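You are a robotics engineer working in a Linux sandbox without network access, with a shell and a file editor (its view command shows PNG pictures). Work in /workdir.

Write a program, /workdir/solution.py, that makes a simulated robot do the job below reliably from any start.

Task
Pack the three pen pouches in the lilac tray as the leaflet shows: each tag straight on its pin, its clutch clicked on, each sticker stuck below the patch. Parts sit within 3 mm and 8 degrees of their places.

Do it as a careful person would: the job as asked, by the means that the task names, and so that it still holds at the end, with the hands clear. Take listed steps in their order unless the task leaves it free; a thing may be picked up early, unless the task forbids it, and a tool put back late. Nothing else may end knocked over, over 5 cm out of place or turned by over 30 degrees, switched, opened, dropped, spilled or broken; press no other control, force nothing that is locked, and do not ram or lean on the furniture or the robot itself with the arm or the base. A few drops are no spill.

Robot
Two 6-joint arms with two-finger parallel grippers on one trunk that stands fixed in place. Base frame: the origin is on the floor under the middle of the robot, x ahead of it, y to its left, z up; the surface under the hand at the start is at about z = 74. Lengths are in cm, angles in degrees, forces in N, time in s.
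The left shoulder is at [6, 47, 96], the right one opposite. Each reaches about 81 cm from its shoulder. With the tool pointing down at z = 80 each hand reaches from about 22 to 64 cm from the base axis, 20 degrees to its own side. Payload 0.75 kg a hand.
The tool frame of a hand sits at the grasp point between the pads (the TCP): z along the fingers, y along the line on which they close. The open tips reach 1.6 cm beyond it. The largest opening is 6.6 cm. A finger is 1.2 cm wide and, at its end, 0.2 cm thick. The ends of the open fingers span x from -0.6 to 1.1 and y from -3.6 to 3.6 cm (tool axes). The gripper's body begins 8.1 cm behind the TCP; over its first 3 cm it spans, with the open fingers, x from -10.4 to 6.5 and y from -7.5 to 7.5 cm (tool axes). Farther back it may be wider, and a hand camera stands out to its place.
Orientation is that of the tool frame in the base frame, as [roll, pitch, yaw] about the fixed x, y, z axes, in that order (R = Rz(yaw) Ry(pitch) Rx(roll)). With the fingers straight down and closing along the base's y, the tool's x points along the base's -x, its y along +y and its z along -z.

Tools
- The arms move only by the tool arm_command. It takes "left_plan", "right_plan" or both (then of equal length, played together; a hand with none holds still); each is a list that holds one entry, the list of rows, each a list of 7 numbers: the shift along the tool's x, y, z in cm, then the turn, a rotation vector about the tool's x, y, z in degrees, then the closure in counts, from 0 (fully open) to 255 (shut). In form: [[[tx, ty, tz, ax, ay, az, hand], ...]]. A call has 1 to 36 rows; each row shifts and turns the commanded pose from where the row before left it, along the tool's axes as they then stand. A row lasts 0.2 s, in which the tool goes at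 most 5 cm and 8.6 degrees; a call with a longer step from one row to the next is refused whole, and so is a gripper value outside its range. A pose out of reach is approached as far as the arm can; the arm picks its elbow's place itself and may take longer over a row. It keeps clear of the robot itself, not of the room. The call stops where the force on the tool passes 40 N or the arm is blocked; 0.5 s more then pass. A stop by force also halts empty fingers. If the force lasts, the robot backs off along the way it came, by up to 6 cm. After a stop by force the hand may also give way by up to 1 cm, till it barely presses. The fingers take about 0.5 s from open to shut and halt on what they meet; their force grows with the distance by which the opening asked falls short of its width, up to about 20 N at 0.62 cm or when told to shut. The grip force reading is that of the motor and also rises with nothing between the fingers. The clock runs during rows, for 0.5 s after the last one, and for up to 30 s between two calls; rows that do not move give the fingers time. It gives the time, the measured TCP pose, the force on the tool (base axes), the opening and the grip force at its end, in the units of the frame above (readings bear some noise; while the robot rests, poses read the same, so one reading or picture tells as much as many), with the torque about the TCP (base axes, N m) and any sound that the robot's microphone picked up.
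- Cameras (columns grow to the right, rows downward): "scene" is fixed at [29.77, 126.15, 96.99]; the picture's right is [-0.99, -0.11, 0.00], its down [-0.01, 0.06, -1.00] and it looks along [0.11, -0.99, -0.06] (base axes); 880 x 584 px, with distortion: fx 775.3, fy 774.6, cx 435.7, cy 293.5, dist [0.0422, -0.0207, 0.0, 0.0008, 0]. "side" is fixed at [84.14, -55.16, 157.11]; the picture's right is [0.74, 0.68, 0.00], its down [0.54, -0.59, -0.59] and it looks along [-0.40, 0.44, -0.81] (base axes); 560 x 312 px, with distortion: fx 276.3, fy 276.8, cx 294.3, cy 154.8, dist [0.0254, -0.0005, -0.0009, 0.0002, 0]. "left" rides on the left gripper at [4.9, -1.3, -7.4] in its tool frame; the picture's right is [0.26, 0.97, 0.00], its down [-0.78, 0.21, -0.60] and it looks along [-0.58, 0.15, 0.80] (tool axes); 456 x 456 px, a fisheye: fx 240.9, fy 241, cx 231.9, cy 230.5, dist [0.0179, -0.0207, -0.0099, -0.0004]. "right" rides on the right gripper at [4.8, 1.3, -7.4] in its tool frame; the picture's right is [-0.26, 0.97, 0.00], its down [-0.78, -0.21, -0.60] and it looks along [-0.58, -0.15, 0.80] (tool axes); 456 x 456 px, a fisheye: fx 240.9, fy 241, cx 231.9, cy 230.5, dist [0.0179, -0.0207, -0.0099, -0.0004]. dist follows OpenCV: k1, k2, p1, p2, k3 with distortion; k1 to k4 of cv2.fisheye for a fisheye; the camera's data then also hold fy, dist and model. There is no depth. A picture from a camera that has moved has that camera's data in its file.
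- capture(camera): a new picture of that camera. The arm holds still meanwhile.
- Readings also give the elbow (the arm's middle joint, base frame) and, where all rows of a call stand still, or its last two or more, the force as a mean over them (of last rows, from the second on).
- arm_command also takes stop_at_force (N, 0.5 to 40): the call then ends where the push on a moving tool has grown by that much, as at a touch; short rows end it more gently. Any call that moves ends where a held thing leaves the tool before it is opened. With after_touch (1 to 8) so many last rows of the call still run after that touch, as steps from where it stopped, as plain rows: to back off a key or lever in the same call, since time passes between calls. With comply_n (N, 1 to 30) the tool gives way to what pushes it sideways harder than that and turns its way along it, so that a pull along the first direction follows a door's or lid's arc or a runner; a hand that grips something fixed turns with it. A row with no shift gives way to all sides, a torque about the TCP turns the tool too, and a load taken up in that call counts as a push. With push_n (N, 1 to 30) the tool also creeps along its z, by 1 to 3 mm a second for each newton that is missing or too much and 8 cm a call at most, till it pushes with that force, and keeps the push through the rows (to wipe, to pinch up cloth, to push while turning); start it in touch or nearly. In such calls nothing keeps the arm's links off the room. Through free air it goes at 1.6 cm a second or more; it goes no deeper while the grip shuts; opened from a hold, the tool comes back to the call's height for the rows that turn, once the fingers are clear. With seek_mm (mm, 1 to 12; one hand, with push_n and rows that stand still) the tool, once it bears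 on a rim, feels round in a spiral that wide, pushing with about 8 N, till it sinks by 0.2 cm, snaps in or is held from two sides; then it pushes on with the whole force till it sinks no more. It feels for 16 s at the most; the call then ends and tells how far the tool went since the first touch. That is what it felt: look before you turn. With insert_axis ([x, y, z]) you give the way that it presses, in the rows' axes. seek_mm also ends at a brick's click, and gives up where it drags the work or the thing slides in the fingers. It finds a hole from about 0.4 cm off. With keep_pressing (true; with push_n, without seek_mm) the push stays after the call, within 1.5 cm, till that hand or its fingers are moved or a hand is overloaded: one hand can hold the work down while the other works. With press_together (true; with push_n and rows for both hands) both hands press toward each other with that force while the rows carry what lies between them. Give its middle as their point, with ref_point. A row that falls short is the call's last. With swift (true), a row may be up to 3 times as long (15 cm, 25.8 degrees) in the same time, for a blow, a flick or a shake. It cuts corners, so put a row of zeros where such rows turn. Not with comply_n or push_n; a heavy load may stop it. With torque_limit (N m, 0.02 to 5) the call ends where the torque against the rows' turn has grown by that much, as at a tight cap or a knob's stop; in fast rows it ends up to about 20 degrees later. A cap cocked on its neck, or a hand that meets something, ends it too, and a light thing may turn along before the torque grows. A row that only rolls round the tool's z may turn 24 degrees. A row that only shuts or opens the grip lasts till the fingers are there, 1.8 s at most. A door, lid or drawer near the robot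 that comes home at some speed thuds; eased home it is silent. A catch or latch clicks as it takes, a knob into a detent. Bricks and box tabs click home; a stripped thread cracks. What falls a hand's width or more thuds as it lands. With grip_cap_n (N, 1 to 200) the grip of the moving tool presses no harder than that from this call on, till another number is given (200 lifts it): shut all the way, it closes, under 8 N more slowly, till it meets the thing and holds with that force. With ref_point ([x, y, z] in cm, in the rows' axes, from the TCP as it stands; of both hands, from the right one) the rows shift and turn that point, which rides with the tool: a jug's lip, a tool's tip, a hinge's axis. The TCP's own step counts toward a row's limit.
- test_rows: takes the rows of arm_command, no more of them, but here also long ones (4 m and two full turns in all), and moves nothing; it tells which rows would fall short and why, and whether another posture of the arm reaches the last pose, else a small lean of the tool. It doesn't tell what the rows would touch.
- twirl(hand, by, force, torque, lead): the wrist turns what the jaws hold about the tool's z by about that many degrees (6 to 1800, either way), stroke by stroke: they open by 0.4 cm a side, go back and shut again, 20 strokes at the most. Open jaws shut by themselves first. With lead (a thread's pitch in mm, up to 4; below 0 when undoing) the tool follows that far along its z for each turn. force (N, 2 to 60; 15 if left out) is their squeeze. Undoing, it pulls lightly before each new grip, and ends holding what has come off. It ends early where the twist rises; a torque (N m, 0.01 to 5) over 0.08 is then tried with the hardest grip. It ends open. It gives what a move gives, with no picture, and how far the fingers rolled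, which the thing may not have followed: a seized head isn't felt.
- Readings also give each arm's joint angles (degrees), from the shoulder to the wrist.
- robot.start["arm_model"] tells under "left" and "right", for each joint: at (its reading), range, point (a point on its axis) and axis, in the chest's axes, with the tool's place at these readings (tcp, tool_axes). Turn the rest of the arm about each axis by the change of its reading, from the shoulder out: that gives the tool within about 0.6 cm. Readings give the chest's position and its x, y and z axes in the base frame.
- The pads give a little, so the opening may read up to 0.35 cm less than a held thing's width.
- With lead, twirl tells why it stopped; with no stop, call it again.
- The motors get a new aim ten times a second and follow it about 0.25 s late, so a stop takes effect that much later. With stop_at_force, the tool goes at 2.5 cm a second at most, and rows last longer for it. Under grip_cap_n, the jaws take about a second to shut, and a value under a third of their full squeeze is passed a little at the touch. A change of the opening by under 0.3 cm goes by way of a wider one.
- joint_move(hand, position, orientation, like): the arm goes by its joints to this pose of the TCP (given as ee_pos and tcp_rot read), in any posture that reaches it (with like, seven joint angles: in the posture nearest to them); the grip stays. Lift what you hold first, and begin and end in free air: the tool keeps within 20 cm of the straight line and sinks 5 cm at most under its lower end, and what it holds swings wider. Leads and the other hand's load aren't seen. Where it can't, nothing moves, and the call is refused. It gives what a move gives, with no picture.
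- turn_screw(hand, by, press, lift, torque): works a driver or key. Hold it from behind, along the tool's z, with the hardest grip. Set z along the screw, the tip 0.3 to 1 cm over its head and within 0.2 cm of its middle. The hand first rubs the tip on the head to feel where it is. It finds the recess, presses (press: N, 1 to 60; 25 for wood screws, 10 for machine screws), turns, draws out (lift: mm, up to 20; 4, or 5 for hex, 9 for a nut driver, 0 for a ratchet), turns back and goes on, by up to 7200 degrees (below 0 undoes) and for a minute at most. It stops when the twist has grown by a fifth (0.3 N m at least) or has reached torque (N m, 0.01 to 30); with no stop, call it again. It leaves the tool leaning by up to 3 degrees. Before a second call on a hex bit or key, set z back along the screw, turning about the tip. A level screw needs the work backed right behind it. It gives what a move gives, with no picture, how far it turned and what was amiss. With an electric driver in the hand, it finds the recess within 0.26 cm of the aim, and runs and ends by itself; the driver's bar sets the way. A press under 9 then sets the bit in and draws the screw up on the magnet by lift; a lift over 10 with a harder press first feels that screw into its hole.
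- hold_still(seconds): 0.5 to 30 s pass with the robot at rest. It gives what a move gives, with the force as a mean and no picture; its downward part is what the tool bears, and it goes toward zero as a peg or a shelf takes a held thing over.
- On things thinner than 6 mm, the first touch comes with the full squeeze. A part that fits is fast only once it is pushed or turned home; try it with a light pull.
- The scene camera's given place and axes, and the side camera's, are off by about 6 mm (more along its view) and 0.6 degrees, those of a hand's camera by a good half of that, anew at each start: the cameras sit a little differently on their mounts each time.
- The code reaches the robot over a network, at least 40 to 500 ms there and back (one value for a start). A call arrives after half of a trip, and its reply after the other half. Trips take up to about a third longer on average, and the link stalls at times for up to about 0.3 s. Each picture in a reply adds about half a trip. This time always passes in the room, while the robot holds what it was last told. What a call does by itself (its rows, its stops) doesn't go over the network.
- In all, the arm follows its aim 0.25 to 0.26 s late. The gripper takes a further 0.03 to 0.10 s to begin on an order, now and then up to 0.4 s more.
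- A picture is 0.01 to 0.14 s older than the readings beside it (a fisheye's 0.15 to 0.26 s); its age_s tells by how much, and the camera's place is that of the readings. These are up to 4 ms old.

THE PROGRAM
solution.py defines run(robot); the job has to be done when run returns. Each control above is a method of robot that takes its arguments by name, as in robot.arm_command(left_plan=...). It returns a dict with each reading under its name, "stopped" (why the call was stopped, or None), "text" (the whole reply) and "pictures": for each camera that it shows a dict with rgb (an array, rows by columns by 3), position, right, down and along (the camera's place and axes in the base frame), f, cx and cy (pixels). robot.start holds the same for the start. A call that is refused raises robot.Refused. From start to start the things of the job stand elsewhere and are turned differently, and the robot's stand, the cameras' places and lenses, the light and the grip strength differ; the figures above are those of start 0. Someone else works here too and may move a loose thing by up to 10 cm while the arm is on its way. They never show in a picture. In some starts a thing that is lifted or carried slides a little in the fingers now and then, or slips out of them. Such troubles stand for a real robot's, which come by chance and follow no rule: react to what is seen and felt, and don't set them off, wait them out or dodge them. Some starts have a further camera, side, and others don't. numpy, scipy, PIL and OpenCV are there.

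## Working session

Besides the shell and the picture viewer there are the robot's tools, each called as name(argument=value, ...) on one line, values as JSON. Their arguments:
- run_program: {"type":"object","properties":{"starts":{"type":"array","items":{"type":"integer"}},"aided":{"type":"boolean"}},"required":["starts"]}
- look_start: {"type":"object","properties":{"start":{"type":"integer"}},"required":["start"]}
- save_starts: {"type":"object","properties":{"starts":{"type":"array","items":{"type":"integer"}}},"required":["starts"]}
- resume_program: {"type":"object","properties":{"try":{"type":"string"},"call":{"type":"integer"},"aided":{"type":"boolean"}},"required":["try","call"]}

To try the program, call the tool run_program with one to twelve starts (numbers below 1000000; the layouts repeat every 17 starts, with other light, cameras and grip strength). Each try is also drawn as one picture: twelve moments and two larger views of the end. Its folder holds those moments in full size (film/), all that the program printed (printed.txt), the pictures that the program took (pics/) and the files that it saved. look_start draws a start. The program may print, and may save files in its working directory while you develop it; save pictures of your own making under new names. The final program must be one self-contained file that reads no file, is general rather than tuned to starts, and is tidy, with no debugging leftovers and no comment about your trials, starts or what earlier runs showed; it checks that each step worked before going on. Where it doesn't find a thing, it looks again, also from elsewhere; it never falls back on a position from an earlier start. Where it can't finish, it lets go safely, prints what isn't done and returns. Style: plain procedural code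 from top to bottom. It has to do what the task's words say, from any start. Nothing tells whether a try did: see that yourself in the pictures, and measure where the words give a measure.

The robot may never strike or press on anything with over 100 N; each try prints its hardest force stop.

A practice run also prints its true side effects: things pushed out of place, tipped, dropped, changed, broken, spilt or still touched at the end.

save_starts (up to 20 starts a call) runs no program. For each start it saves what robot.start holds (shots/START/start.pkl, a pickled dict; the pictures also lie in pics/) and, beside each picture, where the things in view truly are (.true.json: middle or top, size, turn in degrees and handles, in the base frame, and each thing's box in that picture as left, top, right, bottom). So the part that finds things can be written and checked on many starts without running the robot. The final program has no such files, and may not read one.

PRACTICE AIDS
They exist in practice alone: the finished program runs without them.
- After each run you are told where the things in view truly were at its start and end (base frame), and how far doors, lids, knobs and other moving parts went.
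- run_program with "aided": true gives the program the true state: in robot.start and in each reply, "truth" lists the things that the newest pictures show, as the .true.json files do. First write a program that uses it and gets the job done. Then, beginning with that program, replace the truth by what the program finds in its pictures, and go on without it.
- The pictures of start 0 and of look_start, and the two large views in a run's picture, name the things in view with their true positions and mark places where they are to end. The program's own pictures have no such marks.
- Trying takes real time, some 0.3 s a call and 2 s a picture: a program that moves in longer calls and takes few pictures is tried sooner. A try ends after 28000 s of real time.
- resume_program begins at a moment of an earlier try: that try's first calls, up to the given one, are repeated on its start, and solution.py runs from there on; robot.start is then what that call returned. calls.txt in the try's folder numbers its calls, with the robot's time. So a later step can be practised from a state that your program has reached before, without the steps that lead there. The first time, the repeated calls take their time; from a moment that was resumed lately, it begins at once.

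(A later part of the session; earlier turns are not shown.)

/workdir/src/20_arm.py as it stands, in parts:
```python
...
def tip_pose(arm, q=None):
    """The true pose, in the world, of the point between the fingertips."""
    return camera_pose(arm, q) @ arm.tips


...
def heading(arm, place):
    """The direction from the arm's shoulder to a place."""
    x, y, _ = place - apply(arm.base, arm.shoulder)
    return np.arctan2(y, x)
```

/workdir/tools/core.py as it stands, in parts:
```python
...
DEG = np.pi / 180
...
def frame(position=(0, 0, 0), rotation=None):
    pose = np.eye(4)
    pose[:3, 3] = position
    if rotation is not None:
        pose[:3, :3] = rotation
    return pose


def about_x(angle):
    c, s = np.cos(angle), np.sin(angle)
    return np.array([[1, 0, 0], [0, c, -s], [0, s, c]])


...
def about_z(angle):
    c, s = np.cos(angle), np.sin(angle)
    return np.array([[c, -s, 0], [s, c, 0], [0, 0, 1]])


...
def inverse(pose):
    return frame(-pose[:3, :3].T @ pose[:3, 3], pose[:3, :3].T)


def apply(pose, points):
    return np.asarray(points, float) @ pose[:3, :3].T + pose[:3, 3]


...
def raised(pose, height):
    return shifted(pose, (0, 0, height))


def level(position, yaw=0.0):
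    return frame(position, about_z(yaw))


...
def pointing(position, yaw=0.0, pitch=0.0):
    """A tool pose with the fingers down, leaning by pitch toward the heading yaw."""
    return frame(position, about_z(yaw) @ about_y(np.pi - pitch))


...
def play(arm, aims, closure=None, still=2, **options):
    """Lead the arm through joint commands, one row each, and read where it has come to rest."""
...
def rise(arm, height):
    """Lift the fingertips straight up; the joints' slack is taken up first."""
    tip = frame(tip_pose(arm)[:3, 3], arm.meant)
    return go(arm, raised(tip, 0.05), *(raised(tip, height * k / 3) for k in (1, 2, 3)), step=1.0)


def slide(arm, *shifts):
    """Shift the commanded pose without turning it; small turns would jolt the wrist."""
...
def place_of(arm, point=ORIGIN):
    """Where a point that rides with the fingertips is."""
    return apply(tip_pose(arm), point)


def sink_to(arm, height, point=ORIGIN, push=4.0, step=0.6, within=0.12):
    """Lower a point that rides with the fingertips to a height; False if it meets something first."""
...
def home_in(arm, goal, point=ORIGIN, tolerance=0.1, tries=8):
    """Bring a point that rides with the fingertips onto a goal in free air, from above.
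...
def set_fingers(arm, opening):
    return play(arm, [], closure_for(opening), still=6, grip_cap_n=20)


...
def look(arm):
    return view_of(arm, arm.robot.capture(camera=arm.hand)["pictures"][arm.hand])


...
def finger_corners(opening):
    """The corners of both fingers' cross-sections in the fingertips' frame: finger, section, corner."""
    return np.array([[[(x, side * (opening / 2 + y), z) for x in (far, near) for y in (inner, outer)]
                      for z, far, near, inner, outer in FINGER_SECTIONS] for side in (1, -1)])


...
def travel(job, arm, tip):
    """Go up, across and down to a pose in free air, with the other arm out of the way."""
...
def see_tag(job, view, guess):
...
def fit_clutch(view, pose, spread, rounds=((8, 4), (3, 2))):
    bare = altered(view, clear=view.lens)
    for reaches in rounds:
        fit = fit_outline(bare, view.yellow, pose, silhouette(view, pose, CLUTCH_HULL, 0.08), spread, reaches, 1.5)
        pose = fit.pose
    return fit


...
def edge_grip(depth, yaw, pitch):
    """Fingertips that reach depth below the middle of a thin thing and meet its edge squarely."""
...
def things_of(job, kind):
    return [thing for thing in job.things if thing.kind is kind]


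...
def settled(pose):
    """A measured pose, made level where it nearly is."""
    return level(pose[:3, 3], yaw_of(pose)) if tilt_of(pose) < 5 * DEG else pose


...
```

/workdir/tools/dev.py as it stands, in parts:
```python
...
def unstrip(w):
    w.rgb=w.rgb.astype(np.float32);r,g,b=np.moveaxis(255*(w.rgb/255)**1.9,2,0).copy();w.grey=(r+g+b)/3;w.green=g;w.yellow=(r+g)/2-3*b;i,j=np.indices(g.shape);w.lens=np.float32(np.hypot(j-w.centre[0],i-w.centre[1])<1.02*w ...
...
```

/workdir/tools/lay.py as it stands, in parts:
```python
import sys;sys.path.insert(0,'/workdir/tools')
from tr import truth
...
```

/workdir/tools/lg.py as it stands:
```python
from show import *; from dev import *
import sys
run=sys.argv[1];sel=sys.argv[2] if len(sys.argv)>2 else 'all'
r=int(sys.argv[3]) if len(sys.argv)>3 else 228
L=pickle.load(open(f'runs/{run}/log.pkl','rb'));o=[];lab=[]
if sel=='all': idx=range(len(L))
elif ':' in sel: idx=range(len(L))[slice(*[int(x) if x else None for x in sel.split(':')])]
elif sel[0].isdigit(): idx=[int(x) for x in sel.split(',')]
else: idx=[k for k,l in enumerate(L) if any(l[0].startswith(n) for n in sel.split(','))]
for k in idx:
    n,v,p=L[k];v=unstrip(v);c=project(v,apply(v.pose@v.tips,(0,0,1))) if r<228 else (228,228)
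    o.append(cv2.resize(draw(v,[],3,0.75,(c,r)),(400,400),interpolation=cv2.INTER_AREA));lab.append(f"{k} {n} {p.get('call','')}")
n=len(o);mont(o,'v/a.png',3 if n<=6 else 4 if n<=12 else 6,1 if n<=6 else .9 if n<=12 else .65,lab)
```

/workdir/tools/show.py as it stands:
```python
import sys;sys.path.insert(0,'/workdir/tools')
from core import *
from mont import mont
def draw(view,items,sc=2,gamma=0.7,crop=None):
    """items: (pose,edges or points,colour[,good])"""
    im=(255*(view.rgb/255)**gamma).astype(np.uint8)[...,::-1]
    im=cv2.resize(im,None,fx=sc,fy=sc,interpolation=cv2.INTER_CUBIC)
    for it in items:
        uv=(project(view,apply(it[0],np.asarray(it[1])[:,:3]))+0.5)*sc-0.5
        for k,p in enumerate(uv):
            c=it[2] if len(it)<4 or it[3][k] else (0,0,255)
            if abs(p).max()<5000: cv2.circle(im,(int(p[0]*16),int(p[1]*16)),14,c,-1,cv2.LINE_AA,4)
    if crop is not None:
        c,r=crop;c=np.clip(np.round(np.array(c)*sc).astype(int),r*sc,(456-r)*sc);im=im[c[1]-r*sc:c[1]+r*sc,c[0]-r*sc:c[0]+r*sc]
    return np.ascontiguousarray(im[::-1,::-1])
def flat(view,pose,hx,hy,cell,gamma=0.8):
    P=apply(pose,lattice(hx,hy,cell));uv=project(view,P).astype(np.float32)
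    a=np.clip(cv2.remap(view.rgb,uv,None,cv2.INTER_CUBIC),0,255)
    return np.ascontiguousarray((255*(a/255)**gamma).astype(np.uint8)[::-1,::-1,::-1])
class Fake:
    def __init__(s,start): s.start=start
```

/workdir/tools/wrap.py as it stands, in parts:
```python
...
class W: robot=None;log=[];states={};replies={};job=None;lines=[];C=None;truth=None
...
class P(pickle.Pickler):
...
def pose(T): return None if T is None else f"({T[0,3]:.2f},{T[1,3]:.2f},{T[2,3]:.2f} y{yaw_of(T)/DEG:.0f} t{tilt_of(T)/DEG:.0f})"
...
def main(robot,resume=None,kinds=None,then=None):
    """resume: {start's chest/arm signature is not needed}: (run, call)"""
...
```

```bash
cd /workdir; sed -n '/MOVE tag/,/MOVE clutch/p' runs/037_start17/trace.txt | grep -E 'MOVE|held|picked|lowered|CHECK' | head -24 | cut -c1-150; cat > tools/t30.py <<'E'
from dev import *
L=pickle.load(open('runs/037_start19/log.pkl','rb'))
for k in (41,45,47,49,50,51,53,55,56):
    n,v,p=L[k];v=unstrip(v);tip=v.pose@v.tips
    t=min([t for t in p['truth'] if 'tag' in t['name']],key=lambda t:np.linalg.norm(t['centre']-p['C']-tip[:3,3]))
    g=level(t['centre']-p['C'],(t['yaw']+90)*DEG);T=see_tag(None,v,g)
    c=apply(inverse(T)@tip,finger_corners(v.opening)[:,0,[0,2]])
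    print(k,v.opening,'rpy',Rotation.from_matrix(T[:3,:3]).as_euler('xyz',degrees=True),'truth tilt',t['tilt'],'corners',c.reshape(-1,3)[:,[0,2]].ravel())
print(t)
E
python3 tools/t30.py
```

```text
167 MOVE tag right 1 (5.72,-19.10,-0.33 y-1 t0) y-1p15 > black y1p15
179  picked (-0.20,0.00,-0.03 y0 t0) 3.9
181  held v40 (-0.04,-0.02,0.07 y0 t0) (2.65,7.87,5.45 y1 t0) T(2.6,7.9,5.4 y1 t1)
198  held v41 (-0.02,-0.00,0.11 y0 t0) (5.00,7.94,2.64 y1 t0) T(4.9,7.9,2.5 y1 t3)
198  lowered True [ 0.15 -0.01  0.43] [-0.02 -0.09  3.21]
202  CHECK v42 tag black True (0.13,-0.02,-0.04 y0 t0) T(4.9,8.0,2.1 y1 t0)
202 MOVE tag right 1 (-7.51,-19.00,-0.37 y1 t0) y1p5 > blue y-0p5
220  picked (-0.06,0.00,0.06 y0 t0) 4.04
222  held v44 (-0.03,-0.01,0.08 y0 t0) (4.89,-0.67,3.92 y-1 t1) T(4.9,-0.6,3.9 y-1 t3)
233  held v45 (-0.01,0.00,-0.00 y0 t0) (4.92,-0.07,2.55 y-0 t0) T(4.9,0.0,2.6 y0 t2)
233  lowered True [0.02 0.01 0.47] [0.95 1.37 3.36]
237  CHECK v46 tag blue True (0.00,-0.01,-0.06 y0 t0) T(4.9,-0.1,2.1 y0 t0)
237 MOVE tag right 1 (-0.91,-19.01,-0.36 y-6 t0) y-6p5 > red y-0p5
250  picked (-0.02,0.00,0.10 y0 t0) 4.07
252  held v48 (-0.02,-0.03,0.03 y0 t0) (5.67,-8.63,4.90 y0 t0) T(5.7,-8.6,4.9 y0 t1)
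261  held v49 (-0.01,-0.00,0.00 y0 t0) (4.93,-8.26,2.55 y-0 t0) T(5.0,-8.2,2.6 y0 t1)
261  lowered True [ 0.02 -0.09  0.49] [0.52 1.1  3.49]
265  CHECK v50 tag red True (0.02,-0.07,-0.07 y0 t0) T(5.0,-8.2,2.1 y0 t0)
265 MOVE clutch right 0 (15.54,-40.01,-1.80 y0 t0) y-0p20 > black y46p20
41 3.96 rpy [ -1.02  -0.43 -90.74] truth tilt 1 corners [-0.37 -0.34  0.55 -0.68 -0.36 -0.3   0.56 -0.64]
45 3.93 rpy [ 0.27 -0.34 -0.11] truth tilt 0 corners [ 0.71 -0.49 -0.27 -0.56  0.71 -0.47 -0.26 -0.54]
47 3.98 rpy [ -7.77  -0.53 -88.88] truth tilt 8 corners [-0.49 -0.66  0.43 -1.01 -0.33 -0.15  0.58 -0.49]
49 3.87 rpy [ 7.11 -2.19  0.14] truth tilt 8 corners [ 0.91 -0.49  0.05 -0.96  0.87  0.05  0.01 -0.41]
50 3.87 rpy [ 8.15 -1.56 -0.07] truth tilt 8 corners [ 0.91 -0.49  0.05 -0.95  0.87  0.06  0.01 -0.41]
51 3.87 rpy [ 8.39 -1.67 -0.14] truth tilt 9 corners [ 0.91 -0.49  0.05 -0.96  0.87  0.06  0.01 -0.41]
53 4.2 rpy [-2.76 -0.31 -0.38] truth tilt 3 corners [ 0.44 -0.34 -0.5  -0.59  0.51 -0.5  -0.44 -0.74]
55 4.01 rpy [-3.06 -0.38 -0.38] truth tilt 3 corners [ 0.83  0.07  0.02 -0.48  0.81 -0.13  0.   -0.68]
56 3.96 rpy [-4.2  -5.57  1.64] truth tilt 12 corners [ 0.88  0.03  0.03 -0.45  0.81 -0.24 -0.04 -0.72]
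{'name': 'small hang tag', 'centre': [58.3, -5.6, 79.2], 'size': [4.8, 5.4, 0.1], 'yaw': -90.0, 'tilt': 12, 'foot_top_z': [78.4, 80.0]}
```

```bash
cd /workdir; cat > solution.py <<'E'
import sys; sys.path.insert(0,'/workdir/tools')
import wrap
from wrap import *
def exp(job):
    arm=job.arms['right'];tag=min(things_of(job,TAG),key=lambda t:abs(t.pose[0,3]+1))
    for cap,roll,pitch in ((20,3,25),(5,3,25),(10,-3,25),(3,-3,25),(20,-3,5),(5,3,5)):
        set_fingers(arm,5.4)
        grip=frame(rotation=about_x(roll*DEG))@raised(edge_grip(0.7,0,pitch*DEG),-0.05)
        travel(job,arm,raised(tag.pose@grip,3));v=look(arm);T=see_tag(job,v,tag.pose)
        if T is None: print('lost');return
        tag.pose=settled(T);tip=tag.pose@grip
        travel(job,arm,raised(tip,2.6));home_in(arm,tip[:3,3]+(0,0,1.1),tolerance=0.15);sink_to(arm,tip[2,3]+0.05)
        play(arm,[],255,still=10,grip_cap_n=cap);held=inverse(tip_pose(arm))@tag.pose;t0=arm.reply['time_s']
        print('cap',cap,roll,pitch,'open',arm.opening,arm.reply['right_finger_force'])
        rise(arm,0.8);out=[]
        for k in range(4):
            v=look(arm);T=see_tag(job,v,v.pose@v.tips@held)
            if T is None: out.append('unseen');break
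            held=inverse(v.pose@v.tips)@T;c=apply(inverse(held),finger_corners(arm.opening)[:,0,[0,2]])[...,2].min(axis=1)
            out.append(f"{arm.reply['time_s']-t0:.0f}s o{arm.opening} d{c[0]:.2f},{c[1]:.2f}")
            if k==0: slide(arm,(0,0,1.5),(0,1.5,0),(0,-1.5,0),(0,0,-1.5))
            elif k<3: play(arm,[],still=36)
        print('   ',out)
        sink_to(arm,tip[2,3]+0.1);set_fingers(arm,5.4);rise(arm,2.5)
def run(robot): wrap.main(robot,resume=('037_start19',61),then=exp)
E
```

```text
(no output)
```

resume_program(try="037_start19", call=61, aided=true)

```text
start 19: the program ran to its end; ended at 191 s after 17 calls; force stops 0; side effects: none; picture: runs/038_start19/film.png
truly, at the start (base frame, cm): black pen pouch middle [42.0, 28.5, 77.0], turned 94.0 degrees; small hang tag middle [45.9, -16.5, 76.2], turned -87.0 degrees; domed sticker middle [45.9, -31.1, 76.3], turned -90.0 degrees; blue pen pouch middle [64.9, 27.9, 76.9], turned -78.0 degrees; small hang tag middle [52.5, -16.5, 76.2], turned -94.0 degrees; domed sticker middle [52.5, -31.1, 76.3], turned -90.0 degrees; red pen pouch middle [51.1, 45.1, 76.1], turned -84.0 degrees; small hang tag middle [59.1, -16.5, 76.2], turned -88.0 degrees; domed sticker middle [59.1, -31.1, 76.3], turned -90.0 degrees; pin clutch middle [46.0, -40.8, 74.6], turned 0.0 degrees; pin clutch middle [34.7, -7.5, 74.6], turned 30.0 degrees; pin clutch middle [62.8, -22.6, 75.5], turned -77.0 degrees; lilac packing tray middle [53.3, 2.5, 75.7], turned -90.0 degrees; green work board middle [52.5, 2.5, 75.0], turned -90.0 degrees
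truly, at the end (base frame, cm): black pen pouch middle [41.9, 28.5, 77.0], turned 93.0 degrees; small hang tag middle [45.5, -16.5, 76.2], turned -87.0 degrees; domed sticker middle [45.4, -31.1, 76.3], turned -90.0 degrees; blue pen pouch middle [64.8, 27.8, 76.9], turned -79.0 degrees; small hang tag middle [54.7, -16.0, 76.3], turned -26.0 degrees; domed sticker middle [52.0, -31.2, 76.3], turned -90.0 degrees; red pen pouch middle [51.1, 45.1, 76.1], turned -84.0 degrees; small hang tag middle [58.7, -16.6, 76.2], turned -88.0 degrees; domed sticker middle [58.6, -31.2, 76.3], turned -90.0 degrees; pin clutch middle [34.7, -7.5, 74.6], turned 30.0 degrees; pin clutch middle [62.3, -22.7, 75.5], turned -77.0 degrees; green work board middle [52.2, 2.4, 75.0], turned -90.0 degrees; lilac packing tray middle [53.0, 2.4, 75.7], turned -90.0 degrees; blue work board middle [63.0, 2.5, 53.1], turned -90.0 degrees; tagging leaflet middle [88.9, -0.7, 87.3], turned -75.0 degrees
cap 20 3 25 open 2.71 19.7
    ['unseen']
lost
calls 78 views 0 real 22 cpu 1 home 0
```

```bash
cd /workdir; cat > tools/rr.py <<'E'
import pickle,sys,numpy as np
R=pickle.load(open(f'runs/{sys.argv[1]}/replies.pkl','rb'))
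for k in range(int(sys.argv[2]),int(sys.argv[3])+1):
    if k in R:
        r=R[k];h=r['hand'];print(k,h[0],'/'.join(n for n in r['who'][-3:] if n!='g'),r['time_s'],'o',r[h+'_opening'],r[h+'_finger_force'],r[h+'_ee_pos'],'F',r.get(h+'_mean force',r[h+'_wrist_force']),r.get('heard') or '',(r['stopped'] or '')[:60])
E
python3 tools/rr.py 038_start19 61 80; ls runs/038_start19/pics | tail -4
```

```text
62 r main/exp/set_fingers 160.8 o 5.44 0.1 [60.87, -38.63, 89.25] F [-3.77, -0.38, -2.87]  
63 r travel/go/follow 164.8 o 5.44 0.1 [52.82, -16.82, 79.75] F [-0.04, -0.49, 3.5]  
65 r travel/go/follow 167.5 o 5.44 0.0 [52.55, -17.25, 79.79] F [2.11, 0.56, 3.66]  
66 r exp/home_in/slide 170.3 o 5.44 0.1 [52.35, -16.99, 78.16] F [0.14, 0.44, 3.61]  
67 r exp/home_in/slide 173.7 o 5.44 0.1 [52.57, -17.32, 78.42] F [-1.14, -0.55, 3.48]  
68 r home_in/sink_to/slide 174.9 o 5.44 0.1 [52.55, -17.32, 78.1] F [-1.13, -0.67, 3.72]  
69 r exp/sink_to/slide 176.1 o 5.44 0.0 [52.57, -17.33, 77.57] F [-0.99, -0.45, 3.76]  
70 r exp/sink_to/slide 177.2 o 5.44 0.0 [52.57, -17.31, 77.13] F [-0.56, -0.57, 3.61]  
71 r run/main/exp 178.6 o 2.71 19.7 [52.51, -17.28, 76.88] F [-3.6, -2.22, 3.2]  stopped in row 1 (right hand): the held thing left the tool;
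72 r rise/go/follow 181.0 o 2.7 19.4 [52.07, -17.29, 76.97] F [12.71, 11.34, -16.21]  
74 r main/exp/set_fingers 183.2 o 5.36 0.0 [52.59, -17.15, 78.6] F [3.08, 2.92, -6.35]  
75 r rise/go/follow 186.2 o 5.36 0.1 [53.82, -17.26, 84.49] F [-0.12, 0.48, -6.0]  
76 r main/exp/set_fingers 188.0 o 5.36 0.0 [53.88, -17.23, 84.58] F [-0.24, 0.53, -5.58]  
77 r travel/go/follow 191.0 o 5.36 0.0 [52.61, -17.2, 80.06] F [2.02, 0.22, 3.81]  
097_right.json
097_right.png
103_right.json
103_right.png
```

```bash
cd /workdir; python3 - <<'E'
from PIL import Image
import glob
fs=sorted(glob.glob('runs/038_start19/pics/*right.png'))[-3:]
im=Image.new('RGB',(456*3,456))
for i,f in enumerate(fs): im.paste(Image.open(f),(456*i,0))
im.save('v/a.png');print(fs)
E
```

```text
['runs/038_start19/pics/086_right.png', 'runs/038_start19/pics/097_right.png', 'runs/038_start19/pics/103_right.png']
```

View /workdir/v/a.png

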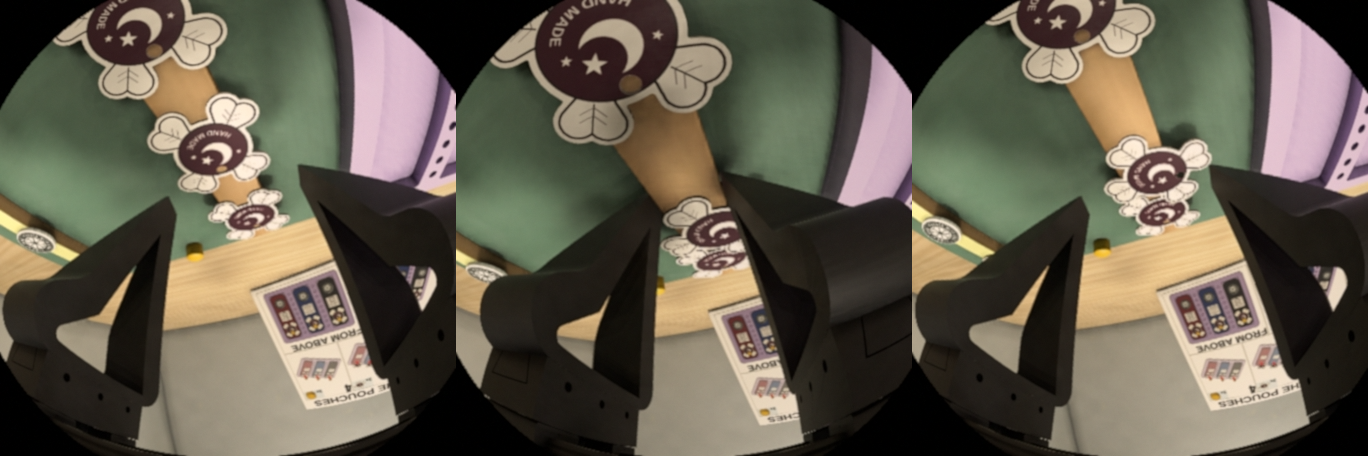

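```bash
cd /workdir; cat > solution.py <<'E'
import sys; sys.path.insert(0,'/workdir/tools')
import wrap
from wrap import *
def exp(job):
    arm=job.arms['right'];tags=sorted(things_of(job,TAG),key=lambda t:t.pose[0,3])
    for n,(cap,roll,pitch,depth) in enumerate(((4,2,25,.55),(7,2,25,.55),(3,-2,10,.55),(20,2,10,.5),(4,2,10,.7),(4,-2,30,.6))):
        tag=tags[n%2]
        set_fingers(arm,5.4)
        grip=frame(rotation=about_x(roll*DEG))@raised(edge_grip(depth,0,pitch*DEG),-0.05)
        travel(job,arm,raised(tag.pose@grip,3));v=look(arm);T=see_tag(job,v,tag.pose)
        if T is None: print('lost');continue
        tag.pose=settled(T);tip=tag.pose@grip
        travel(job,arm,raised(tip,2.6));home_in(arm,tip[:3,3]+(0,0,1.1),tolerance=0.15);sink_to(arm,tip[2,3]+0.05)
        play(arm,[],255,still=10,grip_cap_n=cap);held=inverse(tip_pose(arm))@tag.pose;t0=arm.reply['time_s']
        print(W.robot.n,'cap',cap,roll,pitch,depth,'open',arm.opening,arm.reply['right_finger_force'],apply(inverse(held),finger_corners(arm.opening)[0,0,[0,2]])[:,[0,2]].ravel())
        if arm.opening>3.4:
          rise(arm,0.8);out=[]
          for k in range(4):
            v=look(arm);T=see_tag(job,v,v.pose@v.tips@held)
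            if T is None: out.append('unseen');break
            held=inverse(v.pose@v.tips)@T;P=apply(inverse(held),finger_corners(arm.opening)[:,0,[0,2]]);c=P[...,2].min(axis=1)
            out.append(f"{arm.reply['time_s']-t0:.0f}s o{arm.opening} x{P[0,:,0].mean():.2f},{P[1,:,0].mean():.2f} d{c[0]:.2f},{c[1]:.2f}")
            if k==0: slide(arm,(0,0,1.5),(0,1.5,0),(0,-1.5,0),(0,0,-1.5))
            elif k<3: play(arm,[],still=36)
          print('   ',out)
          sink_to(arm,tip[2,3]+0.1)
        set_fingers(arm,5.4);rise(arm,2.5)
def run(robot): wrap.main(robot,resume=('037_start19',61),then=exp)
E
```

```text
(no output)
```

resume_program(try="037_start19", call=61, aided=true)

```text
start 19: the program ran to its end; ended at 490 s after 148 calls; force stops 0; side effects: none; picture: runs/039_start19/film.png
truly, at the start (base frame, cm): black pen pouch middle [42.0, 28.5, 77.0], turned 94.0 degrees; small hang tag middle [45.9, -16.5, 76.2], turned -87.0 degrees; domed sticker middle [45.9, -31.1, 76.3], turned -90.0 degrees; blue pen pouch middle [64.9, 27.9, 76.9], turned -78.0 degrees; small hang tag middle [52.5, -16.5, 76.2], turned -94.0 degrees; domed sticker middle [52.5, -31.1, 76.3], turned -90.0 degrees; red pen pouch middle [51.1, 45.1, 76.1], turned -84.0 degrees; small hang tag middle [59.1, -16.5, 76.2], turned -88.0 degrees; domed sticker middle [59.1, -31.1, 76.3], turned -90.0 degrees; pin clutch middle [46.0, -40.8, 74.6], turned 0.0 degrees; pin clutch middle [34.7, -7.5, 74.6], turned 30.0 degrees; pin clutch middle [62.8, -22.6, 75.5], turned -77.0 degrees; lilac packing tray middle [53.3, 2.5, 75.7], turned -90.0 degrees; green work board middle [52.5, 2.5, 75.0], turned -90.0 degrees
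truly, at the end (base frame, cm): black pen pouch middle [42.0, 28.5, 77.0], turned 94.0 degrees; small hang tag middle [48.1, -14.5, 75.9], turned -93.0 degrees; domed sticker middle [45.9, -31.1, 76.3], turned -90.0 degrees; blue pen pouch middle [65.0, 27.9, 76.9], turned -78.0 degrees; small hang tag middle [54.0, -16.4, 76.2], turned -96.0 degrees; domed sticker middle [52.5, -31.1, 76.3], turned -90.0 degrees; red pen pouch middle [51.1, 45.1, 76.1], turned -84.0 degrees; small hang tag middle [59.1, -16.5, 76.2], turned -88.0 degrees; domed sticker middle [59.1, -31.1, 76.3], turned -90.0 degrees; pin clutch middle [34.7, -7.5, 74.6], turned 30.0 degrees; pin clutch middle [62.8, -22.6, 75.5], turned -77.0 degrees; green work board middle [52.5, 2.5, 75.0], turned -90.0 degrees; lilac packing tray middle [53.3, 2.5, 75.7], turned -90.0 degrees; blue work board middle [63.0, 2.5, 53.1], turned -90.0 degrees; tagging leaflet middle [88.9, -0.7, 87.3], turned -75.0 degrees
71 cap 4 2 25 0.55 open 4.17 3.7 [ 0.58 -0.18 -0.31 -0.58]
    ['2s o4.17 x0.16,0.37 d-0.69,-0.86', '6s o4.17 x0.16,0.38 d-0.69,-0.86', '14s o4.13 x0.17,0.38 d-0.69,-0.86', '23s o4.13 x0.16,0.37 d-0.69,-0.86']
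95 cap 7 2 25 0.55 open 4.0 7.6 [ 0.53 -0.13 -0.36 -0.55]
    ['2s o4.02 x0.30,0.44 d-0.57,-1.02', '7s o4.02 x0.30,0.42 d-0.58,-1.01', '15s o4.02 x0.30,0.43 d-0.57,-1.01', '23s o3.98 x0.30,0.43 d-0.57,-1.01']
120 cap 3 -2 10 0.55 open 4.25 5.5 [ 0.49 -0.6  -0.48 -0.76]
    ['2s o4.24 x0.06,-0.13 d-0.81,-0.61', '7s o4.24 x0.07,-0.12 d-0.80,-0.62', '15s o4.24 x0.07,-0.12 d-0.80,-0.62', '23s o4.24 x0.07,-0.12 d-0.80,-0.61']
145 cap 20 2 10 0.5 open 3.95 19.6 [ 0.64 -0.23 -0.33 -0.4 ]
    ['2s o3.93 x0.31,0.31 d-0.58,-0.49', '7s o3.93 x0.31,0.31 d-0.57,-0.49', '15s o3.93 x0.31,0.31 d-0.58,-0.49', '23s o3.92 x0.30,0.30 d-0.58,-0.49']
171 cap 4 2 10 0.7 open 4.24 2.7 [ 0.51 -0.61 -0.45 -0.77]
    ['2s o4.24 x0.05,-0.06 d-0.78,-1.17', '7s o4.24 x0.05,-0.06 d-0.78,-1.18', '15s o4.24 x0.05,-0.06 d-0.78,-1.18', '23s o4.24 x0.06,-0.05 d-0.78,-1.18']
194 cap 4 -2 30 0.6 open 4.21 3.1 [ 0.59 -0.36 -0.27 -0.84]
    ['2s o4.21 x0.27,0.24 d-0.96,-0.71', '7s o4.21 x0.28,0.25 d-0.97,-0.71', '15s o4.21 x0.28,0.25 d-0.97,-0.71', '23s o4.21 x0.28,0.25 d-0.97,-0.71']
calls 209 views 0 real 186 cpu 5 home 0
```

```bash
cd /workdir; cat > tools/rr.py <<'E'
import pickle,sys,numpy as np
R=pickle.load(open(f'runs/{sys.argv[1]}/replies.pkl','rb'))
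for k in range(int(sys.argv[2]),int(sys.argv[3])+1):
    if k in R:
        r=R[k];h=r['hand'];print(k,h[0],'/'.join(n for n in r['who'][-3:-1] if n!='g'),r[h+'_opening'],*r.get('tip',r[h+'_ee_pos']),'F',*np.round(r.get(h+'_mean force',r[h+'_wrist_force']),1),r.get('heard') or '',(r['stopped'] or '')[:60])
E
python3 tools/rr.py 037_start19 492 533; sed -n '/MOVE clutch/,$p' runs/037_start17/trace.txt | head -12 | cut -c1-150; python3 tools/rr.py 037_start17 286 297
```

```text
492 r home_in 1.44 59.15 -6.07 82.16 F 0.1 1.2 3.6  
493 r home_in/sink_to 1.44 59.16 -6.08 81.76 F -0.4 0.4 3.3  
494 r home_in 1.44 59.48 -6.74 81.61 F 4.3 3.4 2.1  
495 r home_in 1.44 59.52 -6.5 82.19 F 2.6 2.6 2.8  
496 r home_in/sink_to 1.44 59.51 -6.52 82.07 F 2.0 1.8 3.3  
497 r home_in/sink_to 1.44 59.5 -6.52 81.64 F 0.1 0.4 3.2  
498 r home_in 1.44 59.4 -6.63 81.57 F 5.4 4.7 1.7  
499 r home_in 1.44 59.45 -6.7 81.86 F -9.5 -5.9 2.7  
500 r home_in 1.44 59.6 -6.5 82.28 F 0.1 0.9 3.2  
501 r home_in/sink_to 1.44 59.62 -6.53 81.79 F -2.0 -0.8 3.5  
502 r home_in 1.44 59.35 -6.66 81.29 F 10.4 8.4 0.5  
503 r home_in 1.44 59.53 -6.55 82.34 F -4.1 -2.2 2.4  
504 r home_in/sink_to 1.44 59.64 -6.58 82.11 F 0.2 0.7 3.4  
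505 r home_in/sink_to 1.44 59.56 -6.66 81.73 F -1.8 -0.4 3.3  
506 r click_on/sink_to 1.44 59.59 -6.66 81.51 F -0.6 0.9 3.5  
507 r click_on/sink_to 1.44 59.61 -6.66 81.41 F -6.5 -4.0 4.3  
508 r click_on/sink_to 1.44 59.67 -6.64 81.39 F -7.2 -4.5 5.1  
509 r click_on/sink_to 1.44 59.74 -6.57 81.39 F -6.7 -4.0 5.8  
510 r click_on/sink_to 1.44 59.8 -6.55 81.38 F 0.0 0.4 6.4  
511 r rise/go 1.44 59.89 -6.68 83.16 F 0.7 0.7 -6.0  
512 r travel/go 1.44 57.35 -8.45 83.07 F -1.2 -0.9 2.2  
514 r travel/go 1.44 59.04 -6.69 83.53 F -0.5 -0.0 3.1  
515 r home_in 1.44 58.74 -6.05 81.96 F -2.3 -0.6 3.3  
516 r home_in 1.44 58.95 -6.66 81.6 F 4.4 4.0 2.0  
517 r home_in 1.44 58.97 -6.42 82.13 F 2.6 2.5 2.7  
518 r home_in/sink_to 1.44 59.01 -6.39 81.98 F 0.6 1.0 3.3  
519 r home_in 1.44 58.88 -6.55 81.61 F 3.8 4.1 2.1  
520 r home_in 1.44 59.04 -6.4 82.17 F 1.6 1.9 3.2  
521 r home_in/sink_to 1.44 59.07 -6.44 81.97 F 1.3 2.0 3.6  
522 r home_in 1.44 58.97 -6.47 81.88 F 0.1 1.1 3.4  
523 r home_in 1.44 58.95 -6.54 81.73 F 4.6 4.2 2.1  
524 r click_on/sink_to 1.44 58.96 -6.54 81.62 F 2.7 2.8 2.8  
525 r click_on/sink_to 1.44 58.94 -6.58 81.48 F 2.2 3.2 2.8  
526 r click_on/sink_to 1.44 58.98 -6.59 81.41 F -1.2 0.4 3.6  
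527 r click_on/sink_to 1.44 59.01 -6.58 81.19 F -4.1 -1.9 4.9  
528 r click_on/sink_to 1.44 59.03 -6.58 81.14 F 2.2 1.9 3.5  
529 r click_on/sink_to 1.44 59.05 -6.58 80.99 F 1.1 1.3 3.6  
530 r lower/click_on 1.44 59.05 -6.61 80.75 F 1.0 1.3 3.9  
531 r lower/click_on 1.44 59.1 -6.57 80.71 F -0.6 -0.1 4.9  
532 r lower/click_on 1.44 59.12 -6.62 80.62 F -6.8 -4.4 6.1 snap 
533 r carry_out/let_go 3.23 59.05 -6.65 80.61 F -7.2 -5.0 -0.1  
265 MOVE clutch right 0 (15.54,-40.01,-1.80 y0 t0) y-0p20 > black y46p20
268  seen v51 True (15.36,-40.21,-1.87 y-0 t0) T(15.7,-40.2,-1.9 y-15 t0)
272  home True [-0.02 -0.02  0.09] 3c drag 3.8
277  picked (-0.06,0.00,-0.01 y0 t0) 1.37
279  held v52 (0.35,-0.03,-0.31 y0 t0) (4.92,7.36,4.43 y46 t1) T(4.8,7.3,4.6 y32 t0)
279  patch (-0.02,7.88,1.98 y1 t0)
287  home True [-0.    0.    0.23] 7c drag 3.7
296   !! None snap ['lower', 'click_on', 'slide']
296  lowered True [ 0.11  0.02 -0.02] [-2.76 -1.99  6.15]
300  patch (-0.08,7.85,2.01 y0 t0)
303  patch (-0.05,7.88,2.02 y0 t0)
303  CHECK v54 clutch black False (-0.23,-0.27,0.82 y-0 t0) T(6.1,7.9,2.8 y31 t0)
286 r home_in/sink_to 1.37 49.74 -5.68 81.89 F -0.3 0.1 3.4  
287 r home_in 1.37 49.68 -5.72 81.97 F 0.5 1.5 2.9  
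288 r click_on/sink_to 1.37 49.69 -5.7 81.81 F -0.4 0.1 3.1  
289 r click_on/sink_to 1.37 49.7 -5.72 81.6 F 0.2 0.2 3.2  
290 r click_on/sink_to 1.37 49.72 -5.71 81.38 F 0.8 1.8 4.0  
291 r click_on/sink_to 1.37 49.76 -5.67 81.2 F 0.7 1.7 3.2  
292 r click_on/sink_to 1.37 49.75 -5.68 80.98 F -0.5 0.2 3.5  
293 r lower/click_on 1.37 49.74 -5.72 80.82 F 1.0 2.0 3.3  
294 r lower/click_on 1.37 49.72 -5.76 80.63 F 1.0 2.0 3.5  
295 r lower/click_on 1.37 49.75 -5.74 80.59 F 1.0 2.1 4.3  
296 r lower/click_on 1.37 49.78 -5.72 80.51 F -2.8 -2.0 6.2 snap 
297 r carry_out/let_go 3.16 49.7 -5.85 79.99 F -3.9 -3.4 3.0  
```

```bash
cd /workdir; cat > solution.py <<'E'
import sys; sys.path.insert(0,'/workdir/tools')
import wrap
from wrap import *
def exp(job):
    arm=job.arms['right'];rng=np.random.default_rng(0);out={}
    for name,P,yaw,pitch in (('A',(6.2,-8,3.5),45,30),('C',(-4,-19,3.5),0,10)):
        goal=np.array(P,float);H=about_z(heading(arm,goal));out_,side=H[:,0],H[:,1];up=np.array([0,0,1.])
        pats={'now':lambda s:((0,0,2),s+0.9*side,-0.9*side-0.8*up,-1.2*up),
              'in':lambda s:((0,0,2),s+0.9*side-out_,-0.9*side+out_-0.8*up,-1.2*up),
              'out':lambda s:((0,0,2),s+0.9*side+out_,-0.9*side-out_-0.8*up,-1.2*up),
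              'inslow':lambda s:((0,0,2),s+0.9*side-out_,-0.6*side+0.7*out_-0.5*up,*[-0.15*side+0.15*out_-0.15*up]*2,*[-0.24*up]*5),
              'outslow':lambda s:((0,0,2),s+0.9*side+out_,-0.6*side-0.7*out_-0.5*up,*[-0.15*side-0.15*out_-0.15*up]*2,*[-0.24*up]*5)}
        for pn,pat in pats.items():
            travel(job,arm,pointing(goal+(0,0,1),yaw*DEG,pitch*DEG));go(arm,pointing(goal,yaw*DEG,pitch*DEG));cum=np.zeros(3);R=[];D=[];Q=[]
            for k in range(10):
                new=np.r_[rng.normal(0,.12,2),0];slide(arm,*pat(new-cum));cum=new
                a=place_of(arm);R.append((a-goal-cum)@H);Q.append((arm.aim-arm.q)/DEG)
                if k%2:
                    slide(arm,(0,0,-.3),(0,0,-.3));D.append((place_of(arm)-a)@H);cum=cum+(0,0,-.6)
            R=np.array(R)[1:];D=np.array(D);out[name,pn]=(R,D,Q)
            print(name,pn,'mean',R.mean(0),'sd',R.std(0),'drift',D.mean(0),D.std(0),'lead sd',np.std(Q[1:],axis=0))
    pickle.dump(out,open('land.pkl','wb'))
def run(robot): wrap.main(robot,resume=('037_start19',61),then=exp)
E
```

```text
(no output)
```

resume_program(try="037_start19", call=61)

```text
start 19: the program ran to its end; ended at 700 s after 170 calls; force stops 0; side effects: none; picture: runs/040_start19/film.png
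truly, at the start (base frame, cm): black pen pouch middle [42.0, 28.5, 77.0], turned 94.0 degrees; small hang tag middle [45.9, -16.5, 76.2], turned -87.0 degrees; domed sticker middle [45.9, -31.1, 76.3], turned -90.0 degrees; blue pen pouch middle [64.9, 27.9, 76.9], turned -78.0 degrees; small hang tag middle [52.5, -16.5, 76.2], turned -94.0 degrees; domed sticker middle [52.5, -31.1, 76.3], turned -90.0 degrees; red pen pouch middle [51.1, 45.1, 76.1], turned -84.0 degrees; small hang tag middle [59.1, -16.5, 76.2], turned -88.0 degrees; domed sticker middle [59.1, -31.1, 76.3], turned -90.0 degrees; pin clutch middle [46.0, -40.8, 74.6], turned 0.0 degrees; pin clutch middle [34.7, -7.5, 74.6], turned 30.0 degrees; pin clutch middle [62.8, -22.6, 75.5], turned -77.0 degrees; lilac packing tray middle [53.3, 2.5, 75.7], turned -90.0 degrees; green work board middle [52.5, 2.5, 75.0], turned -90.0 degrees
truly, at the end (base frame, cm): black pen pouch middle [42.0, 28.5, 77.0], turned 94.0 degrees; small hang tag middle [45.9, -16.5, 76.2], turned -87.0 degrees; domed sticker middle [45.9, -31.1, 76.3], turned -90.0 degrees; blue pen pouch middle [64.9, 27.9, 76.9], turned -78.0 degrees; small hang tag middle [52.5, -16.5, 76.2], turned -94.0 degrees; domed sticker middle [52.5, -31.1, 76.3], turned -90.0 degrees; red pen pouch middle [51.1, 45.1, 76.1], turned -84.0 degrees; small hang tag middle [59.1, -16.5, 76.2], turned -88.0 degrees; domed sticker middle [59.1, -31.1, 76.3], turned -90.0 degrees; pin clutch middle [46.0, -40.8, 74.6], turned 0.0 degrees; pin clutch middle [34.7, -7.5, 74.6], turned 30.0 degrees; pin clutch middle [62.8, -22.6, 75.5], turned -77.0 degrees; green work board middle [52.5, 2.5, 75.0], turned -90.0 degrees; lilac packing tray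 middle [53.3, 2.5, 75.7], turned -90.0 degrees; blue work board middle [63.0, 2.5, 53.1], turned -90.0 degrees; tagging leaflet middle [88.9, -0.7, 87.3], turned -75.0 degrees
A now mean [ 0.27 -0.06  1.55] sd [0.1  0.05 0.25] drift [ 0.02 -0.02 -0.36] [0.09 0.02 0.23] lead sd [0.04 0.13 0.36 0.03 0.22 0.05]
A in mean [-0.11  0.68 -0.05] sd [0.07 0.07 0.16] drift [ 0.05 -0.03 -0.48] [0.07 0.01 0.12] lead sd [0.06 0.18 0.24 0.05 0.22 0.09]
A out mean [-0.22 -0.43 -0.89] sd [0.09 0.08 0.22] drift [ 0.12 -0.02 -0.02] [0.07 0.04 0.12] lead sd [0.08 0.18 0.25 0.07 0.11 0.12]
A inslow mean [-0.3   0.37 -1.74] sd [0.14 0.05 0.19] drift [ 0.04 -0.02 -0.49] [0.06 0.02 0.11] lead sd [0.05 0.19 0.57 0.08 0.33 0.14]
A outslow mean [-0.25  0.95 -2.29] sd [0.06 0.09 0.11] drift [ 0.14 -0.02  0.05] [0.05 0.01 0.03] lead sd [0.09 0.2  0.35 0.05 0.21 0.12]
C now mean [0.02 0.97 0.03] sd [0.03 0.02 0.03] drift [ 0.01  0.01 -0.56] [0.04 0.02 0.03] lead sd [0.03 0.08 0.13 0.04 0.11 0.03]
C in mean [ 0.51 -0.11  0.39] sd [0.08 0.04 0.09] drift [ 0.1   0.01 -0.53] [0.05 0.01 0.04] lead sd [0.05 0.12 0.19 0.03 0.08 0.06]
C out mean [-0.47 -0.1  -0.1 ] sd [0.08 0.03 0.2 ] drift [ 0.05  0.   -0.49] [0.04 0.02 0.18] lead sd [0.03 0.21 0.09 0.03 0.08 0.06]
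C inslow mean [-0.21  0.82 -1.16] sd [0.08 0.09 0.06] drift [ 0.1   0.01 -0.55] [0.04 0.01 0.03] lead sd [0.1  0.13 0.22 0.02 0.12 0.11]
C outslow mean [0.4  0.89 0.25] sd [0.08 0.04 0.21] drift [ 0.11  0.01 -0.39] [0.07 0.01 0.13] lead sd [0.05 0.21 0.08 0.03 0.07 0.08]
calls 231 views 0 real 212 cpu 1 home 0
```

```bash
cd /workdir; python3 - <<'E'
import pickle,numpy as np
R=pickle.load(open('runs/040_start19/replies.pkl','rb'))
for b in range(0,10):
    k0=62+17*b
    print(b,' | '.join(' '.join(f'{x:.2f}' for x in R[k]['right_ee_pos']) for k in (k0,k0+1,k0+2,k0+3,k0+15)))
D=pickle.load(open('runs/040_start19/land.pkl','rb'))
np.set_printoptions(precision=2,suppress=True,linewidth=200)
for k,(r,d,q) in D.items(): print(k,np.mean(q[1:],axis=0),np.abs(np.diff(r,axis=0)).mean(0))
E
```

```text
0 59.37 -5.84 82.13 | 59.34 -6.34 81.19 | 59.65 -6.22 82.92 | 59.79 -6.12 83.27 | 59.75 -5.99 83.27
1 59.34 -6.33 82.32 | 59.41 -6.20 81.64 | 58.82 -5.74 81.32 | 58.90 -5.82 81.43 | 58.96 -5.54 81.59
2 59.04 -6.00 82.17 | 59.57 -6.52 81.58 | 59.34 -6.37 80.63 | 59.56 -6.63 80.17 | 59.32 -7.02 80.51
3 59.25 -6.41 82.45 | 59.25 -6.48 79.63 | 59.01 -6.17 79.74 | 59.30 -6.05 80.02 | 58.90 -6.06 79.58
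4 59.06 -6.57 82.03 | 58.82 -6.01 79.68 | 58.51 -5.67 79.09 | 58.43 -5.67 79.20 | 58.58 -5.87 79.08
5 49.83 -17.05 82.80 | 49.20 -16.62 81.51 | 49.06 -15.98 81.65 | 48.96 -16.25 81.54 | 49.04 -15.99 81.67
6 49.23 -16.89 82.42 | 49.72 -16.96 81.76 | 50.05 -16.65 82.05 | 49.98 -16.87 82.06 | 49.73 -16.49 82.02
7 49.52 -16.65 82.23 | 49.14 -17.30 81.26 | 49.19 -17.22 81.49 | 49.30 -17.15 81.67 | 48.96 -17.61 81.30
8 49.34 -17.10 82.80 | 49.04 -16.64 80.27 | 48.86 -16.16 80.30 | 48.77 -16.25 80.39 | 48.56 -16.61 80.32
9 49.34 -17.36 82.49 | 49.35 -16.36 81.68 | 49.31 -16.03 81.89 | 49.36 -15.94 81.89 | 49.30 -15.96 82.07
('A', 'now') [-0.25 -0.64 -0.2   0.06 -0.01 -0.07] [0.1  0.06 0.29]
('A', 'in') [-0.3  -0.48 -0.47  0.19 -0.05 -0.29] [0.12 0.07 0.29]
('A', 'out') [-0.24 -1.53 -0.02  0.13 -0.3  -0.19] [0.06 0.05 0.21]
('A', 'inslow') [-0.07  0.19 -2.07 -0.19  0.78  0.1 ] [0.13 0.04 0.2 ]
('A', 'outslow') [ 0.14 -0.6  -0.05 -0.11 -0.28  0.2 ] [0.06 0.06 0.17]
('C', 'now') [-0.01  0.33  0.17 -0.23 -0.1  -0.05] [0.05 0.03 0.02]
('C', 'in') [-0.06  0.21 -0.15 -0.19 -0.23 -0.27] [0.1  0.06 0.11]
('C', 'out') [-0.14  0.05  0.29 -0.21 -0.08 -0.14] [0.1  0.04 0.3 ]
('C', 'inslow') [ 0.04  0.79 -1.06 -0.05  0.39 -0.27] [0.06 0.03 0.06]
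('C', 'outslow') [ 0.23  0.75 -1.01 -0.33  0.14  0.28] [0.11 0.03 0.32]
```

```bash
cd /workdir
cat > tools/t31.py <<'E'
from dev import *
import glob
for run in sys.argv[1:]:
    L=pickle.load(open(f'runs/{run}/log.pkl','rb'));rows=[]
    for k,(n,v,p) in enumerate(L):
        if n not in('deliver','find_again') or not p.get('truth') or not (1.2<v.opening<1.6 or 3<v.opening<3.4): continue
        v=unstrip(v);tip=v.pose@v.tips
        T=[t for t in p['truth'] if 'clutch' in t['name']];P=[t for t in p['truth'] if 'pouch' in t['name']]
        if not T: continue
        t=min(T,key=lambda t:np.linalg.norm(t['centre']-p['C']-tip[:3,3]));c=t['centre']-p['C']
        if t['tilt']>3 or np.linalg.norm(c-tip[:3,3])>(1.2 if v.opening<2 else 8): continue
        f=fit_clutch(v,level(c),[.4,.4,.4,.02,.02,0]);ray=c-v.pose[:3,3];d=np.linalg.norm(ray);ray/=d
        if f.share>.7: rows.append((v.opening<2,d,(f.pose[:3,3]-c)@ray,f.share,*(f.pose[:3,3]-c)))
    rows=np.array(rows)
    for h in(0,1):
        r=rows[rows[:,0]==h]
        if len(r): print(run,'held' if h else 'lying',len(r),'dist',r[:,1].mean().round(1),'along',r[:,2].mean().round(2),r[:,2].std().round(2),'xyz',r[:,4:].mean(0),r[:,4:].std(0))
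E
python3 tools/t31.py 037_start17 037_start19
```

```text
037_start17 lying 31 dist 13.0 along 0.09 0.14 xyz [ 0.05  0.04 -0.05] [0.1 0.1 0.1]
037_start17 held 15 dist 9.9 along 0.12 0.07 xyz [ 0.05  0.09 -0.08] [0.06 0.05 0.05]
037_start19 lying 19 dist 11.8 along -0.0 0.13 xyz [-0.03 -0.02  0.01] [0.07 0.07 0.1 ]
037_start19 held 36 dist 9.8 along -0.11 0.09 xyz [-0.07 -0.03  0.07] [0.07 0.06 0.05]
```

```bash
cd /workdir; python3 - <<'E'
import sys;sys.path.insert(0,'tools')
from dev import *
L=pickle.load(open('runs/037_start19/log.pkl','rb'))
for k in (43,58,60,62,64):
    n,v,p=L[k];print(k,n,[(np.round(t['centre']-p['C'],1).tolist(),t['yaw']+90,t['tilt']) for t in p['truth'] if 'tag' in t['name'] and 'leaf' not in t['name']])
E
python3 tools/lg.py 037_start19 43,58,59,60,61,62
```

```text
43 search [([1.5, 8.0, 2.1], -8.0, 0), ([-0.8, -19.0, -0.3], -4.0, 0), ([5.8, -19.0, -0.3], 2.0, 0)]
58 search [([1.5, 8.0, 2.1], -8.0, 0), ([-3.2, 5.0, 1.6], 57.0, 148), ([5.1, -8.3, 2.1], 0.0, 0)]
60 search [([1.5, 8.0, 2.1], -8.0, 0), ([-3.2, 5.0, 1.6], 57.0, 148), ([5.1, -8.3, 2.1], 0.0, 0)]
62 search [([1.5, 8.0, 2.1], -8.0, 0), ([-3.2, 5.0, 1.6], 57.0, 148), ([5.1, -8.3, 2.1], 0.0, 0)]
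64 search [([1.5, 8.0, 2.1], -8.0, 0), ([-3.2, 5.0, 1.6], 57.0, 148), ([5.1, -8.3, 2.1], 0.0, 0)]
```

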